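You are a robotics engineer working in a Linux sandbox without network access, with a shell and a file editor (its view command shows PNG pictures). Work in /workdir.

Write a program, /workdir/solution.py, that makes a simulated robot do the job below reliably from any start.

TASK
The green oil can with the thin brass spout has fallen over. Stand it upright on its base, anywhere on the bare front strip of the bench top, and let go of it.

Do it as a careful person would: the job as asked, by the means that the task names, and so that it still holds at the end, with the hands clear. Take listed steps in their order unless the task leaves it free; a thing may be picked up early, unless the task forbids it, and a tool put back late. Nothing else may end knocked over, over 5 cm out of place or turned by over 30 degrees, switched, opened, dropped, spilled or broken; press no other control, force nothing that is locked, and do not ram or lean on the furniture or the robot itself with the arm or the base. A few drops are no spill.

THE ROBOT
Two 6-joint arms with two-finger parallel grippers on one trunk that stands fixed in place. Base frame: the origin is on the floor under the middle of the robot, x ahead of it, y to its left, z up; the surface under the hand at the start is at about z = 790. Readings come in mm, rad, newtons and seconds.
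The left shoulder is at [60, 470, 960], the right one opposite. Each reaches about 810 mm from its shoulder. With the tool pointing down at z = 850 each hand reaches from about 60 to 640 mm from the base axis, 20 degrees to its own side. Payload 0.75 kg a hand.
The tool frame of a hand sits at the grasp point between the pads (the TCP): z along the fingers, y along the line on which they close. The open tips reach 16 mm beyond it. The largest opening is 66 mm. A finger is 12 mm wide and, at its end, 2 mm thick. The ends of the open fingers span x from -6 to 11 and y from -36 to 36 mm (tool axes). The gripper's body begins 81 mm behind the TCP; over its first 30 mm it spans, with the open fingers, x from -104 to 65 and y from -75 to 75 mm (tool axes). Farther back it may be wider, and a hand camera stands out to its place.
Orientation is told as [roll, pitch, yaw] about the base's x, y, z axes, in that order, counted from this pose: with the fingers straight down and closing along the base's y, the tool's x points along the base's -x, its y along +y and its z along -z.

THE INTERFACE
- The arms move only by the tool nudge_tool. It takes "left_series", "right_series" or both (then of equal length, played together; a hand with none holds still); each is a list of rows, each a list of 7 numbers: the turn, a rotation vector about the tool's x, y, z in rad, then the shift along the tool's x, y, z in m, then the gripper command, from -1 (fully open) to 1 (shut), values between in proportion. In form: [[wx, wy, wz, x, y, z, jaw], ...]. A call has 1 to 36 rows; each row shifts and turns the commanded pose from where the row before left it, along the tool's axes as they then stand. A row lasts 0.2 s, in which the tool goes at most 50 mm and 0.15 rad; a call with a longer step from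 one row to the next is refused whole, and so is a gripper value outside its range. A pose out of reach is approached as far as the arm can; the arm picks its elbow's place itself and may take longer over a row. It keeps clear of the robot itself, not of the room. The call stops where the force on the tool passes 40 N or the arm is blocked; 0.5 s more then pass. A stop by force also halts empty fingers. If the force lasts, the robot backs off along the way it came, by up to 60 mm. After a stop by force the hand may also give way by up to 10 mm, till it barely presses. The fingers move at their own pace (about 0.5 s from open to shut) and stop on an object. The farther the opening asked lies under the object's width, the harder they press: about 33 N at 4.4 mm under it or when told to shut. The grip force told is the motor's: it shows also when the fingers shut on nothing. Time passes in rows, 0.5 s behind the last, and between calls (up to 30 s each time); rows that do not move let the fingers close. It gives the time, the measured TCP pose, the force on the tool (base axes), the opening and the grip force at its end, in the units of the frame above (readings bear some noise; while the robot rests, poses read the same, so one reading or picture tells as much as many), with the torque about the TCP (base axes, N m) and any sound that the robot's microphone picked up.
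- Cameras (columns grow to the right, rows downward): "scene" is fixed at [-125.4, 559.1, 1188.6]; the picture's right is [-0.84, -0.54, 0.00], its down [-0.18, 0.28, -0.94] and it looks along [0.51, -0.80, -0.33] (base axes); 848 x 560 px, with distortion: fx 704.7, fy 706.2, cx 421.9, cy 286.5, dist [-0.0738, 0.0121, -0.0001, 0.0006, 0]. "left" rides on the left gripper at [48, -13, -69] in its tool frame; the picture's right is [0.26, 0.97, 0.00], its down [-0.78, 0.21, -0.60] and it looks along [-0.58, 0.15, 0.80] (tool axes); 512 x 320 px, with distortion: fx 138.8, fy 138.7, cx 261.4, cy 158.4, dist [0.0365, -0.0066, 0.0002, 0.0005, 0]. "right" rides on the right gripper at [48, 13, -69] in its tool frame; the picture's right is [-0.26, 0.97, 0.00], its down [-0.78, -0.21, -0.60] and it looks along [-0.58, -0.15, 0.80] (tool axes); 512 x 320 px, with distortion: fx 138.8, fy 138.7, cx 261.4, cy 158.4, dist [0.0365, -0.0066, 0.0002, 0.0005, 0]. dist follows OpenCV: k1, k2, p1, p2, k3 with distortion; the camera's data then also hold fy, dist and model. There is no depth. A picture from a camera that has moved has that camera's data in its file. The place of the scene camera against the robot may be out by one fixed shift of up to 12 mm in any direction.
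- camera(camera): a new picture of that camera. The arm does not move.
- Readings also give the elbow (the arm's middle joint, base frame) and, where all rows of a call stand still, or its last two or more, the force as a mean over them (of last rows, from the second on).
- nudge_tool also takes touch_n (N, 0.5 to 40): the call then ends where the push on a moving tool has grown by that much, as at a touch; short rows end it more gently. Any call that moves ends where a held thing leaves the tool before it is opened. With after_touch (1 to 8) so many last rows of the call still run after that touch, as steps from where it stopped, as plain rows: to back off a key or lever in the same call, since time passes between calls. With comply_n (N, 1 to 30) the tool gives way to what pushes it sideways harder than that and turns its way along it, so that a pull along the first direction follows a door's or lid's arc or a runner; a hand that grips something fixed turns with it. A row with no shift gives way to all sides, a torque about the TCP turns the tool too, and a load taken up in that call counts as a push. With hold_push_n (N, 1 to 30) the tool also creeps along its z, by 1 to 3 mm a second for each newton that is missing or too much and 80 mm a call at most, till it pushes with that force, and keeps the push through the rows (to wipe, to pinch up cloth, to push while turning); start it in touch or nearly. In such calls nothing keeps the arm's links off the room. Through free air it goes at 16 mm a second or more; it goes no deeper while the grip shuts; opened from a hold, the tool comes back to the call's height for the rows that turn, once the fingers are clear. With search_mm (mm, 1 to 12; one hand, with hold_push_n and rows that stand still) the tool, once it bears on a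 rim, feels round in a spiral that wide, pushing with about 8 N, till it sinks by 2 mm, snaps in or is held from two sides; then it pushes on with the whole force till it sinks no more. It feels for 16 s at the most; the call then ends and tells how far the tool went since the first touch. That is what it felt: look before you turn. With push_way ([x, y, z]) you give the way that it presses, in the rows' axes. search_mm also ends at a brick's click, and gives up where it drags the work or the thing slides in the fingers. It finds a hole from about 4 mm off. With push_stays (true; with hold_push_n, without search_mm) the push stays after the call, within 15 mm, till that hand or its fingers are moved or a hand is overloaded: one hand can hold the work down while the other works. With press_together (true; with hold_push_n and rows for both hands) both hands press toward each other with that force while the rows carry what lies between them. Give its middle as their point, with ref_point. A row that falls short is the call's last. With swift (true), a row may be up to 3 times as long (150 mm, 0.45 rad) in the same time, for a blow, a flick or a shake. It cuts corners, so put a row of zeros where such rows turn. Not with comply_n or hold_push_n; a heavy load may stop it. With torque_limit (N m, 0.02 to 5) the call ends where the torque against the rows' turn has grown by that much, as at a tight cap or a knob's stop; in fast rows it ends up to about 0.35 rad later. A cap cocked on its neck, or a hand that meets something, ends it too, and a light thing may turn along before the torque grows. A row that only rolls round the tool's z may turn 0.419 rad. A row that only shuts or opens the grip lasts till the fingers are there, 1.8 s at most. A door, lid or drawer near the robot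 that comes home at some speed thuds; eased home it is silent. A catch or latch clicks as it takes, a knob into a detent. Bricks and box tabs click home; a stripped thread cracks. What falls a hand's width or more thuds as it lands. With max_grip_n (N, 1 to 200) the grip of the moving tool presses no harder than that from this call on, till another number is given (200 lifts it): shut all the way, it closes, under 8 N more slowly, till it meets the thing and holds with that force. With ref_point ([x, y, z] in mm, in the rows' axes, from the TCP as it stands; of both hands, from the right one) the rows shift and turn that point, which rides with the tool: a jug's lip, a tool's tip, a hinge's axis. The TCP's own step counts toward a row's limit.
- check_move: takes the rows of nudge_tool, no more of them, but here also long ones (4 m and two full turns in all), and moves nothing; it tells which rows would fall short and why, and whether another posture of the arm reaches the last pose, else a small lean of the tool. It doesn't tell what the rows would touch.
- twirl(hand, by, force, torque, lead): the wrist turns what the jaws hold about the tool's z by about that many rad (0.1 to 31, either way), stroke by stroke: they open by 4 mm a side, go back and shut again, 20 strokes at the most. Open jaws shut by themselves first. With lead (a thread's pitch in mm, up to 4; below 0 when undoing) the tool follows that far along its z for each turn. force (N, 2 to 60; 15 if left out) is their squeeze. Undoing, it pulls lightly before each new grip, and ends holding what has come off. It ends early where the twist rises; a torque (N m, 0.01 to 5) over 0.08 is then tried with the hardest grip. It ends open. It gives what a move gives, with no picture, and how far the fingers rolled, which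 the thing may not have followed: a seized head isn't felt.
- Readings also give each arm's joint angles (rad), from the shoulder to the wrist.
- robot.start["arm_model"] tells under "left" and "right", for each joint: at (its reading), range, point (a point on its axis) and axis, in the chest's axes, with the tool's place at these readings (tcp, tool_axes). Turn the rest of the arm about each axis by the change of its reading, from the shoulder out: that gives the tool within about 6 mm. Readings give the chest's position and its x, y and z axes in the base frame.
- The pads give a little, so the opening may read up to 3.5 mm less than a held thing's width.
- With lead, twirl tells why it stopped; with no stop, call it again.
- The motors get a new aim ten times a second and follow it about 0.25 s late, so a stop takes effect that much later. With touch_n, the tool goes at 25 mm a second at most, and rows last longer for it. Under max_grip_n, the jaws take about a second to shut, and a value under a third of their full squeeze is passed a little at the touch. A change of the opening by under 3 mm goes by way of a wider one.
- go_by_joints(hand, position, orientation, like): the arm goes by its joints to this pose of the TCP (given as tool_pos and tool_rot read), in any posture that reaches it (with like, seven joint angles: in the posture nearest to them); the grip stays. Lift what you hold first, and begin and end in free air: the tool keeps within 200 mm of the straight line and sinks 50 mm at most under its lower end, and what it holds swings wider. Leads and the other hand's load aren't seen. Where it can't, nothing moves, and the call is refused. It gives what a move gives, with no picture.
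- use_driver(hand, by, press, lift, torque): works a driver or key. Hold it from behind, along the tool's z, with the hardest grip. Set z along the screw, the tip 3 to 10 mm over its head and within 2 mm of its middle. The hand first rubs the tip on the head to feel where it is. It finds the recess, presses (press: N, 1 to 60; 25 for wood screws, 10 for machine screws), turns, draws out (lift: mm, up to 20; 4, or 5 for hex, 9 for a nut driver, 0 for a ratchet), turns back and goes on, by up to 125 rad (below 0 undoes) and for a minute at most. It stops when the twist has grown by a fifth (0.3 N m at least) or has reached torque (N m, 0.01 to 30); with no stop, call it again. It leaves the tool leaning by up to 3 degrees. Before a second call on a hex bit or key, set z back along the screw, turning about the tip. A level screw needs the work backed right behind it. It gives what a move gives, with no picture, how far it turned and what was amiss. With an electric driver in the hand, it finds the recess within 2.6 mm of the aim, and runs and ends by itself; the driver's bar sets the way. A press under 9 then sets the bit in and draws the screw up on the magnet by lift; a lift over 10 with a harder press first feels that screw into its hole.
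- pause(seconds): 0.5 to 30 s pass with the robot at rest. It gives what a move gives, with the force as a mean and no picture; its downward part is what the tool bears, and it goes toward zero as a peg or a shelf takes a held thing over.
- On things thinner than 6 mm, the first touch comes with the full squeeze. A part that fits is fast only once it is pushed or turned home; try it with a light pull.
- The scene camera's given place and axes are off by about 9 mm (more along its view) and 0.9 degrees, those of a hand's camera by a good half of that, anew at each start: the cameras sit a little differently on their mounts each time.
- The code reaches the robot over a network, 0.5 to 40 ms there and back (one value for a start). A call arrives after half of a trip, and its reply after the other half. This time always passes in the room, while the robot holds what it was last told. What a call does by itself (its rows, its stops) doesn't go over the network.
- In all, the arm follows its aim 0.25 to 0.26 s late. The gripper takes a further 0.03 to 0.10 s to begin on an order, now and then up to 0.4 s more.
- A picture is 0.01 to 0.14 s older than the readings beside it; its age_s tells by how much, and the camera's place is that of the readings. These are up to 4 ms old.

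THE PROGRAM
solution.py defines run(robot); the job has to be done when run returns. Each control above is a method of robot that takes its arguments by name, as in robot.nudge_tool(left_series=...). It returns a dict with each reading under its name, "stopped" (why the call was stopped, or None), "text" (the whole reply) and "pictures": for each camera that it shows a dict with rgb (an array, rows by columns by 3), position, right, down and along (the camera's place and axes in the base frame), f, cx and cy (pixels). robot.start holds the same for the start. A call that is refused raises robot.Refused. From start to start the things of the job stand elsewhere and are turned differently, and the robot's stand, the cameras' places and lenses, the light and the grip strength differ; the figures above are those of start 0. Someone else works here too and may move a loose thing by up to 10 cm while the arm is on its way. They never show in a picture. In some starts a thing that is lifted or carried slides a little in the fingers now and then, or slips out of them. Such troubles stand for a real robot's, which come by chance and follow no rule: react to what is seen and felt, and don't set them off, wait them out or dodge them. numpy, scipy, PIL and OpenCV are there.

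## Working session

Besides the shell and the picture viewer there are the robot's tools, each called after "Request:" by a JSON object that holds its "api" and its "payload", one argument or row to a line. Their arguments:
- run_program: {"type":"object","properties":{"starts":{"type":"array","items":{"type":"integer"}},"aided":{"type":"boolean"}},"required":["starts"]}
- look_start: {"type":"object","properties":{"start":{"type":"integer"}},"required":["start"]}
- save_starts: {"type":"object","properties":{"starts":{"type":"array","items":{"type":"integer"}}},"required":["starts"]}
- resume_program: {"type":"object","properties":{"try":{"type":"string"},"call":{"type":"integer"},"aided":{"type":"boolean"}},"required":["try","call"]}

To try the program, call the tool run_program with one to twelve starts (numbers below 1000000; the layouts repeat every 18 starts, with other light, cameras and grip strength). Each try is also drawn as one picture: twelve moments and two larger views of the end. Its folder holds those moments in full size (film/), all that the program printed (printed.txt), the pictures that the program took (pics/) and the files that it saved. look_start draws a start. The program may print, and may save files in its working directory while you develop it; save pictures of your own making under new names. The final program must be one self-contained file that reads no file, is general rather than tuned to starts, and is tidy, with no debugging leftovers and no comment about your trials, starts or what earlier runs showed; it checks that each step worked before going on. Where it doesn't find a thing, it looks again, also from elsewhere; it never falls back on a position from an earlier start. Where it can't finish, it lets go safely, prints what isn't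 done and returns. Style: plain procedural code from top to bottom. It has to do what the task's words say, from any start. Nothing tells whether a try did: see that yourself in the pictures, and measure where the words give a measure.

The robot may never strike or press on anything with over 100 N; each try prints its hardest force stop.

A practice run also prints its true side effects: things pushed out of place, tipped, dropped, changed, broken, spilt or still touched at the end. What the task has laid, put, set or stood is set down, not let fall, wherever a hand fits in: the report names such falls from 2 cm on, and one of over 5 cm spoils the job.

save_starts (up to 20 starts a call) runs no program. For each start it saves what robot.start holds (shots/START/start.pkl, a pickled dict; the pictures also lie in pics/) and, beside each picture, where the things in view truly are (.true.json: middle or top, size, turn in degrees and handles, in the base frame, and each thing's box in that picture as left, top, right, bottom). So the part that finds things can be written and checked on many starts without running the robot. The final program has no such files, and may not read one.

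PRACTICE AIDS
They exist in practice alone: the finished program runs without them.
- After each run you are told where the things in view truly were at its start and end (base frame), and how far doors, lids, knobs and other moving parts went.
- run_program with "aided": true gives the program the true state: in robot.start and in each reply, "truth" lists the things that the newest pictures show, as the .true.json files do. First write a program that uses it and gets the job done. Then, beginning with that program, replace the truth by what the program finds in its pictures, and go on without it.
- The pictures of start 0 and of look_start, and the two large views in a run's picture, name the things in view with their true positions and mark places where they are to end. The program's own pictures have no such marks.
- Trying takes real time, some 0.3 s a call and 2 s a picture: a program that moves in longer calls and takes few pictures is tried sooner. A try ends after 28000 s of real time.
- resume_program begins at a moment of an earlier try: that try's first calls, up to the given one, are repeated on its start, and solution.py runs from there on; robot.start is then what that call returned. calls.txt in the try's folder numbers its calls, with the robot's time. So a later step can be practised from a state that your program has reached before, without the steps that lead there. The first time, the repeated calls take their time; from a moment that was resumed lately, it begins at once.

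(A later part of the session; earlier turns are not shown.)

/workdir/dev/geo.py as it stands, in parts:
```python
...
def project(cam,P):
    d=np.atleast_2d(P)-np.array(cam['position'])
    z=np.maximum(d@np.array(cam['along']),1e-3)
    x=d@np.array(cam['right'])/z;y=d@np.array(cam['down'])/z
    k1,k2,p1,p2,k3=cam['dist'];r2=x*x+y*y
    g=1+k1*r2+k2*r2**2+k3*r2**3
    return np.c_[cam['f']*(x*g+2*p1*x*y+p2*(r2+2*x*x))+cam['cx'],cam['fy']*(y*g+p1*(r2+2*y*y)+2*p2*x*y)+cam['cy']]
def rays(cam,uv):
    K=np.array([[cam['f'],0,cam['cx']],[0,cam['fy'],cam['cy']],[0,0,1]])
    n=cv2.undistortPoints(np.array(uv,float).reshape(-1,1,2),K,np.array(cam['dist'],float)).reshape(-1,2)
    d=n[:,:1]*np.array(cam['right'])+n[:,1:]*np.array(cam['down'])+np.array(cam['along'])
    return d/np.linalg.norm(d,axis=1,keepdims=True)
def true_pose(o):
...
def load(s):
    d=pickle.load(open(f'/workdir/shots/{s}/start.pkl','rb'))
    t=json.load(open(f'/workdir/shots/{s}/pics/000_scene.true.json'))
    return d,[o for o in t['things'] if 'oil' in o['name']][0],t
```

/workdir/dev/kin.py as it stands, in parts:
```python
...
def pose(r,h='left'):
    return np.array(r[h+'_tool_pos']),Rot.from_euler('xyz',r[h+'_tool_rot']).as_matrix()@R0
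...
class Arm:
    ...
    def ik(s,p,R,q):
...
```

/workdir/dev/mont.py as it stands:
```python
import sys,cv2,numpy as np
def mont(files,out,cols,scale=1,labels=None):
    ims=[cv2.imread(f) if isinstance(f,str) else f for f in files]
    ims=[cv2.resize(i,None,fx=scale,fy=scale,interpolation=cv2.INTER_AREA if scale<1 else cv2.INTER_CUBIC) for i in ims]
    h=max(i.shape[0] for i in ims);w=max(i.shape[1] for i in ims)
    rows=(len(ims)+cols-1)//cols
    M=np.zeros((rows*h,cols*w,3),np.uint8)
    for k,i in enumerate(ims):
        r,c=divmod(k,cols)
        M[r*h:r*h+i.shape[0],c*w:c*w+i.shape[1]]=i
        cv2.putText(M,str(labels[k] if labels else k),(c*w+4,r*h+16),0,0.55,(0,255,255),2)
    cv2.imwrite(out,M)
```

View /workdir/dev/m.png

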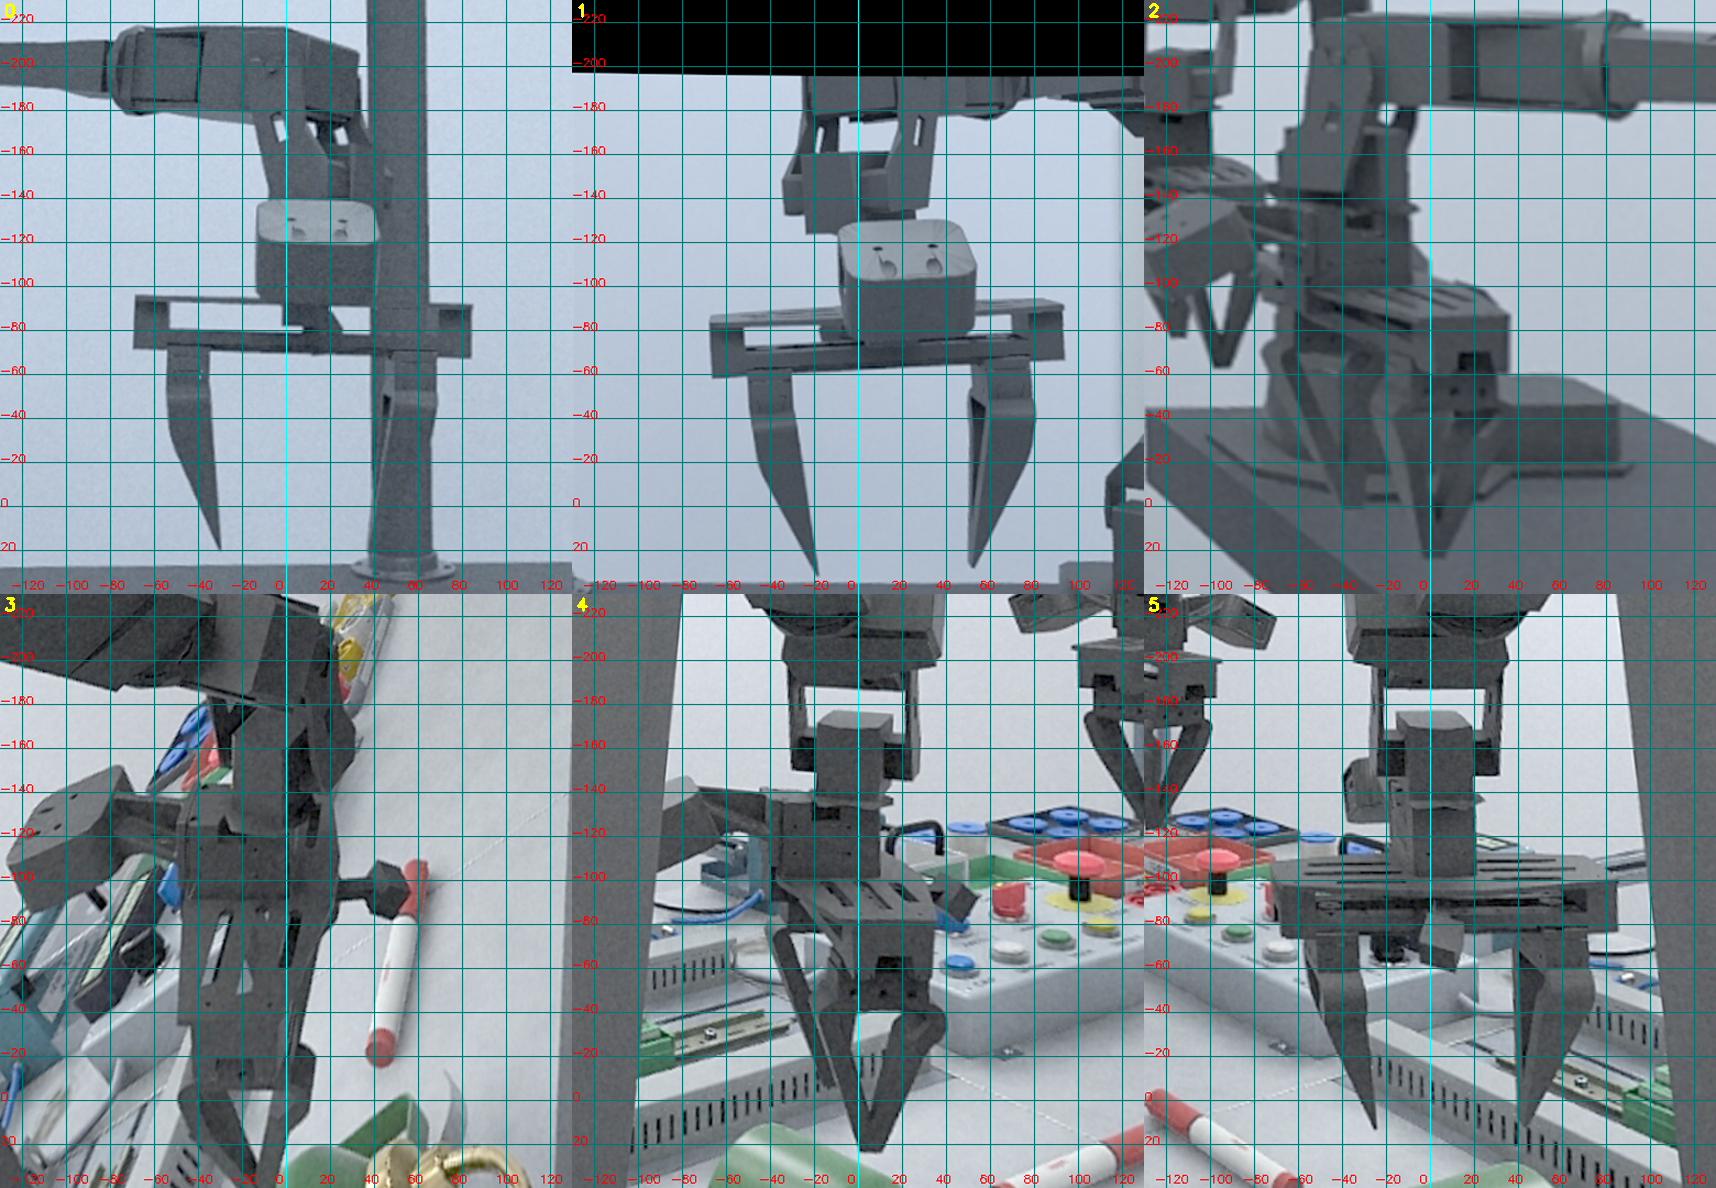

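```bash
cd /workdir/dev; cat > clear.py <<'E'
from geo import *
from kin import *
np.set_printoptions(suppress=True,linewidth=220,precision=1)
PROFILE=np.array([[0,0],[38.5,0],[38.5,69.5],[14,100.5],[19.5,98.5],[19.5,111],[8.3,111],[8.3,132],[0,132]])
HANDLE=np.array([[19.5,106.5],[48.5,103.5],[62,94],[63,69],[63,37.5],[56,26],[40,19.5]])
SPOUT=np.array([[-3.7,135.5],[-15.4,155.3],[-34.6,171.5],[-61.4,180.8],[-91,183],[-121,181.5]])
LEVER=np.array([[8,127],[25,131],[45,128],[62,120]])
def segd(Q,L):
    a=L[:-1];d=np.diff(L,axis=0);v=Q[:,None]-a
    t=np.clip((v*d).sum(2)/(d*d).sum(1),0,1)
    return np.linalg.norm(v-t[...,None]*d,axis=2).min(1)
def gaps(P):
    rz=np.c_[np.hypot(P[:,0],P[:,1]),P[:,2]];xz=P[:,[0,2]]
    body=segd(rz,PROFILE[:4])*np.where((rz[:,0]<np.interp(rz[:,1],[69.5,100.5],[38.5,14]))&(rz[:,1]>0)&(rz[:,1]<100),-1,1)
    strap=lambda L:np.hypot(segd(xz,L),np.maximum(abs(P[:,1])-7,0))-1
    return np.array([body.min(),strap(HANDLE).min(),strap(LEVER).min(),np.hypot(segd(xz,SPOUT),P[:,1]).min()-4])
def box(x,y,z,s=8):
    g=[np.linspace(a,b,int((b-a)/s)+2) for a,b in(x,y,z)]
    return np.array(np.meshgrid(*g)).reshape(3,-1).T
def fingers(w):
    P=[]
    for z in np.r_[np.arange(16,-30,-3),np.arange(-32,-80,-6)]:
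        hx=np.interp(-z,[-16,45,80],[6,30,30]);yi=w/2+(16-z)*0.1;yo=w/2+np.interp(-z,[-16,30,50],[2,23,26])
        for sg in(-1,1):
            for x in np.linspace(-hx,hx,7):
                for y in np.linspace(yi,yo,3): P.append([x,sg*y,z])
    return np.array(P)
BODY=np.r_[box((-33,33),(-75,75),(-102,-78)),box((44,68),(-28,0),(-92,-66)),box((-125,-60),(-22,22),(-150,-95),12),box((-35,25),(-30,30),(-220,-100),15)]
def grasp(th,be,depth,zc=105):
    th,be=np.radians([th,be]);n=np.array([-np.sin(th),np.cos(th),0]);a=np.array([0,0,1.])
    z=-(np.cos(be)*n+np.sin(be)*a);x=np.cos(be)*a-np.sin(be)*n
    return np.array([0,0,zc])-depth*z,np.c_[x,np.cross(z,x),z]
if __name__=='__main__':
    d,o,t=load(0);cam=d['pictures']['scene']
    for uv in [(640,258),(255,555),(620,290),(830,322)]:
        r=rays(cam,[uv])[0];print(uv,cam['position']+r*(833-cam['position'][2])/r[2])
    A=Arm(d);p,R=true_pose(o);print(R)
    FO,FC=fingers(66),fingers(37)
    for th in [-35,-45,-55,-65]:
      for be in [0,15,25,35,45]:
        g,G=grasp(180+th if R[2,1]<0 else -th,be,6)
        go=np.min([gaps(g+(np.r_[FO,BODY]-[0,0,b])@G.T) for b in(0,15,30,50)],0);gc=gaps(g+FC@G.T)
        W=p+(g+np.r_[FO,BODY]@G.T)@R.T
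        q=A.ik(p+R@g,R@G,A.at)
        print(th,be,'open',go,'shut',gc,'table %.0f'%(W[:,2].min()-790),'plat %.0f'%np.maximum(W[:,0]-185,W[:,2]-835).min(),(R@G)[:,2]*100,None if q is None else np.degrees(q).round(0))
E
python3 clear.py
```

```text
(640, 258) [ 179.1 -623.9  833. ]
(255, 555) [202.2 273.3 833. ]
(620, 290) [ 157.3 -442.5  833. ]
(830, 322) [-128.3 -470.5  833. ]
[[ 0.1  0.  -1. ]
 [-1.  -0.2 -0.1]
 [-0.2  1.  -0. ]]
-35 0 open [11.7  2.7 17.8 32.7] shut [ 0.6 -0.4 12.9 21.2] table 13 plat 50 [  7.6 -43.  -90. ] [ 53.  16. 121.  31.  23.  33.]
-35 15 open [12.6  2.4 17.7 24.9] shut [ 1.2 -1.  10.8 18.7] table 12 plat 30 [ 33.  -37.9 -86.5] [ 61.  14. 126. -31.  12. 101.]
-35 25 open [12.2  1.7 16.5 10.6] shut [ 0.9 -1.   8.9 16.4] table 11 plat 19 [ 48.8 -33.1 -80.8] [ 67.  16. 127. -74.  19. 148.]
-35 35 open [11.4  1.5 14.7 -2. ] shut [ 0.2 -0.5  6.7  7.3] table 11 plat 8 [ 63.  -27.2 -72.7] [ 73.  19. 127. -86.  31. 165.]
-35 45 open [10.8  2.9 12.2 -3. ] shut [-0.5 -0.8  4.3 -3.8] table 12 plat -3 [ 75.4 -20.5 -62.4] [ 78.  23. 126. -89.  44. 173.]
-45 0 open [11.7  8.3 20.1 33. ] shut [ 0.6 -0.4 13.6 21.4] table 8 plat 49 [  9.6 -57.8 -81. ] [ 50.  15. 128.  74.  18. -11.]
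-45 15 open [12.6  7.8 21.1 17.1] shut [ 1.2 -1.  12.1 18.9] table 7 plat 25 [ 34.9 -52.2 -77.8] [ 59.  14. 132.  18.  -5.  53.]
-45 25 open [12.2  7.2 20.3  0.8] shut [ 0.9 -1.  10.6 14.9] table 7 plat 12 [ 50.5 -46.5 -72.7] [  66.   15.  134. -122.   18.  199.]
-45 35 open [11.4  7.2 18.9 -3.5] shut [ 0.2 -0.6  8.7  2.3] table 7 plat 1 [ 64.6 -39.4 -65.4] [  72.   19.  133. -112.   32.  195.]
-45 45 open [10.8  7.9 17.  -3.5] shut [-0.5  0.2  6.6 -2.3] table 7 plat -11 [ 76.8 -31.  -56.1] [  77.   23.  131. -105.   45.  194.]
-55 0 open [11.7 13.3 23.2 33.4] shut [ 0.6  1.6 14.4 21.7] table 5 plat 41 [ 11.2 -70.9 -69.6] [ 47.  17. 133. 112.  26. -51.]
-55 15 open [12.6 12.8 23.7 11.5] shut [ 1.2  1.  13.  19.2] table 4 plat 23 [ 36.4 -64.9 -66.8] [ 57.  16. 138.  -8. -22.  79.]
-55 25 open [12.2 12.4 23.  -2.7] shut [ 0.9  0.5 11.8 11.9] table 4 plat 9 [ 52.  -58.4 -62.4] [ 64.  17. 139.  26. -29.  53.]
-55 35 open [11.4 12.4 22.  -3.3] shut [ 0.2  1.7 10.3  1. ] table 4 plat -3 [ 66.  -50.1 -56. ] [  71.   20.  137. -133.   39.  221.]
-55 45 open [10.8 13.  20.7 -3.2] shut [-0.5  2.   8.8 -1.8] table 2 plat -12 [ 77.9 -40.3 -48. ] [  77.   25.  134. -119.   50.  214.]
-65 0 open [11.7 17.7 25.6 27.5] shut [ 0.6  5.1 15.1 22. ] table 2 plat 31 [ 12.5 -81.8 -56.1] [ 44.  21. 137. 128.  40. -70.]
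-65 15 open [12.6 17.3 25.7  8.5] shut [ 1.2  4.5 14.1 19.6] table 2 plat 20 [ 37.7 -75.4 -53.8] [ 55.  20. 142. 168.  39. -97.]
-65 25 open [12.2 17.  25.2 -2.3] shut [ 0.9  4.  12.9 11.1] table 1 plat 9 [ 53.2 -68.3 -50.1] [ 62.  21. 142.  13. -44.  69.]
-65 35 open [11.4 17.1 24.5 -3.4] shut [ 0.2  4.5 11.7  1.5] table -1 plat -2 [ 67. -59. -45.] [  70.   24.  141. -146.   50.  239.]
-65 45 open [10.8 17.5 23.6 -3.6] shut [-0.5  5.5 10.6  3.1] table -6 plat -11 [ 78.8 -48.  -38.5] [  77.   28.  137. -129.   58.  231.]
```

Request:
{"api": "save_starts", "payload": {
  "starts": [18,19,20,21,22,23,24,25,26,27,28,29,30,31,32,33,34,35,43,61]
}}

```text
shots/18: start.pkl, pics/000_scene.true.json, pics/000_right.true.json, pics/000_left.true.json
shots/19: start.pkl, pics/000_scene.true.json, pics/000_right.true.json, pics/000_left.true.json
shots/20: start.pkl, pics/000_scene.true.json, pics/000_right.true.json, pics/000_left.true.json
shots/21: start.pkl, pics/000_scene.true.json, pics/000_right.true.json, pics/000_left.true.json
shots/22: start.pkl, pics/000_scene.true.json, pics/000_right.true.json, pics/000_left.true.json
shots/23: start.pkl, pics/000_scene.true.json, pics/000_right.true.json, pics/000_left.true.json
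shots/24: start.pkl, pics/000_scene.true.json, pics/000_right.true.json, pics/000_left.true.json
shots/25: start.pkl, pics/000_scene.true.json, pics/000_right.true.json, pics/000_left.true.json
shots/26: start.pkl, pics/000_scene.true.json, pics/000_right.true.json, pics/000_left.true.json
shots/27: start.pkl, pics/000_scene.true.json, pics/000_right.true.json, pics/000_left.true.json
shots/28: start.pkl, pics/000_scene.true.json, pics/000_right.true.json, pics/000_left.true.json
shots/29: start.pkl, pics/000_scene.true.json, pics/000_right.true.json, pics/000_left.true.json
shots/30: start.pkl, pics/000_scene.true.json, pics/000_right.true.json, pics/000_left.true.json
shots/31: start.pkl, pics/000_scene.true.json, pics/000_right.true.json, pics/000_left.true.json
shots/32: start.pkl, pics/000_scene.true.json, pics/000_right.true.json, pics/000_left.true.json
shots/33: start.pkl, pics/000_scene.true.json, pics/000_right.true.json, pics/000_left.true.json
shots/34: start.pkl, pics/000_scene.true.json, pics/000_right.true.json, pics/000_left.true.json
shots/35: start.pkl, pics/000_scene.true.json, pics/000_right.true.json, pics/000_left.true.json
shots/43: start.pkl, pics/000_scene.true.json, pics/000_right.true.json, pics/000_left.true.json
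shots/61: start.pkl, pics/000_scene.true.json, pics/000_right.true.json, pics/000_left.true.json
```

```bash
cd /workdir/dev; cat > calib_fing.py <<'E'
from geo import *
from kin import *
from mont import mont
import os
from scipy.ndimage import map_coordinates, gaussian_filter1d
np.set_printoptions(suppress=True,linewidth=220,precision=2)
def toolcam(d,h):
    p,R=pose(d,h);c=dict(d['pictures'][h]);c['position']=R.T@(c['position']-p)
    for k in('right','down','along'): c[k]=R.T@c[k]
    return c
def shifted(c,x):
    c=dict(c);c['position']=c['position']+x[:3];Q=Rot.from_rotvec(x[3:]/100).as_matrix()
    for k in('right','down','along'): c[k]=Q@c[k]
    return c
S0=np.array([6,35,16, 18,48,-14, 6,33,16, -6,33,16, -20,36.5,-20.])
def samples(S):
    A0,A1,C,B0,B1=S.reshape(5,3);out=[]
    for sg in(1,-1):
        m=np.array([1,sg,1])
        for a,b,ts in[(A0,A1,np.linspace(.08,1,12)),(C,B0,[.3,.5,.7]),(B0,B1,np.linspace(.08,1,12))]:
            for t in ts: out.append([(a+(b-a)*t)*m,(a+(b-a)*(t+.01))*m,np.array([0,38,0])*m])
    return np.array(out)
def meas(c,L,S,reach):
    P=samples(S);u=project(c,P[:,0]);n=(project(c,P[:,1])-u)[:,::-1]*[1,-1];n/=np.linalg.norm(n,axis=1,keepdims=True)
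    n*=np.sign(((u-project(c,P[:,2]))*n).sum(1))[:,None]
    o=np.arange(-reach-3,reach+3.01,.5);X=u[:,None]+n[:,None]*o[None,:,None];pr=map_coordinates(L,[X[...,1],X[...,0]],order=1,mode='nearest')
    out=[]
    for m in range(len(u)):
        g=gaussian_filter1d(pr[m],1.0,order=1,mode='nearest');ok=np.abs(o)<=reach
        cand=[j for j in range(5,len(o)-5) if ok[j] and g[j]>=g[j-1] and g[j]>g[j+1] and pr[m,j+5]>2*pr[m,j-5] and pr[m,j+5]>60]
        if not cand: continue
        j=cand[0];d=o[j]+.25*(g[j-1]-g[j+1])/(g[j-1]-2*g[j]+g[j+1]-1e-9);out.append([m,*(u[m]+d*n[m]),*n[m]])
    return np.array(out)
def res(c,M,S): return ((project(c,samples(S)[M[:,0].astype(int),0])-M[:,1:3])*M[:,3:5]).sum(1)
def jac(f,n):
    r=f(np.zeros(n));return r,np.array([(f(np.eye(n)[i]*.02)-r)/.02 for i in range(n)]).T
V=[]
for s in sorted(map(int,os.listdir('../shots'))):
    d,o,t=load(s)
    for h in('left','right'):
        c=toolcam(d,h);V.append([c,c['rgb'].mean(2),np.zeros(6),s,h])
print(np.array([v[0]['position'] for v in V[::2]]).min(0),np.array([v[0]['position'] for v in V[::2]]).max(0),min(v[0]['f'] for v in V),max(v[0]['f'] for v in V))
PR=np.array([1/9,1/9,1/9,4,4,4.])*.3
S=S0.copy();n=15
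for it,reach in enumerate([14,14,12,10,8,6,5,4,3,3,3,3,3,3]):
    N=n+6*len(V);H=np.zeros((N,N));b=np.zeros(N);rs=[];Ms=[]
    for i,v in enumerate(V):
        M=meas(shifted(v[0],v[2]),v[1],S,reach);Ms.append(M)
        r,Jm=jac(lambda x:res(shifted(v[0],v[2]+x[n:]),M,S+x[:n]),n+6);w=1/(1+(r/(reach/5))**2);rs.append(np.median(abs(r)))
        ix=np.r_[np.arange(n),n+6*i+np.arange(6)];H[np.ix_(ix,ix)]+=Jm.T@(Jm*w[:,None]);b[ix]+=Jm.T@(w*r)
        k=n+6*i+np.arange(6);H[k,k]+=PR;b[k]+=PR*v[2]
    W=np.full(n,.3);W[[7,10]]=100;H[:n,:n]+=np.diag(W);b[:n]+=W*(S-S0)
    x=-np.linalg.solve(H,b);S=S+x[:n]
    for i,v in enumerate(V): v[2]=v[2]+x[n+6*i:n+6*i+6]
print(S.reshape(5,3),np.median(rs),np.max(rs));X=np.array([v[2] for v in V]);print(X.mean(0),X.std(0),abs(X).max(0));print(X[:2],[len(m) for m in Ms])
Y=np.array([[v[2][:3]@v[0][k] for k in('right','down','along')] for v in V]);print(Y.mean(0),Y.std(0))
ims=[]
for v,M in list(zip(V,Ms))[:36:3]:
    z=3;im=cv2.resize(v[0]['rgb'][...,::-1],None,fx=z,fy=z,interpolation=cv2.INTER_CUBIC)
    for u in project(v[0],samples(S)[:,0]): cv2.circle(im,tuple(((u+.5)*z).astype(int)),1,(255,0,0),-1)
    for u in project(shifted(v[0],v[2]),samples(S)[:,0]): cv2.circle(im,tuple(((u+.5)*z).astype(int)),2,(0,0,255),-1)
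    ims.append(im[330:660,400:1100])
mont(ims,'m.png',3,0.8)
E
time python3 calib_fing.py
```

```text
[ 41.41 -13.16 -69.31] [ 48.16 -11.07 -61.27] 138.8 138.8
[[  6.95  35.57  16.43]
 [ 13.38  48.64 -14.69]
 [  6.01  32.99  16.58]
 [ -2.56  32.99  16.71]
 [-16.13  36.59 -21.37]] 0.08677178294012022 0.16198633152140773
[-0.43  0.06  0.04 -0.02 -0.01  0.01] [4.28 2.84 5.62 0.33 0.23 0.45] [13.92  8.34 16.6   1.19  0.58  1.3 ]
[[ 0.68  2.11  2.08 -0.    0.52  0.14]
 [-0.04 -1.86  1.93  0.54 -0.21 -0.35]] [48, 51, 50, 50, 40, 51, 43, 45, 53, 52, 50, 50, 47, 53, 49, 52, 44, 51, 50, 52, 42, 51, 44, 52, 50, 53, 52, 51, 44, 52, 45, 52, 46, 49, 47, 50, 47, 50, 48, 49, 44, 50, 48, 47, 52, 50, 46, 51, 49, 53, 50, 49, 43, 52, 46, 52, 45, 50, 38, 50, 50, 52, 49, 53, 46, 51, 44, 50, 47, 51, 51, 49, 48, 49, 51, 52]
[0.27 0.34 0.3 ] [2.86 2.87 6.45]
real	0m56.291s
user	0m52.217s
sys	0m3.675s
```

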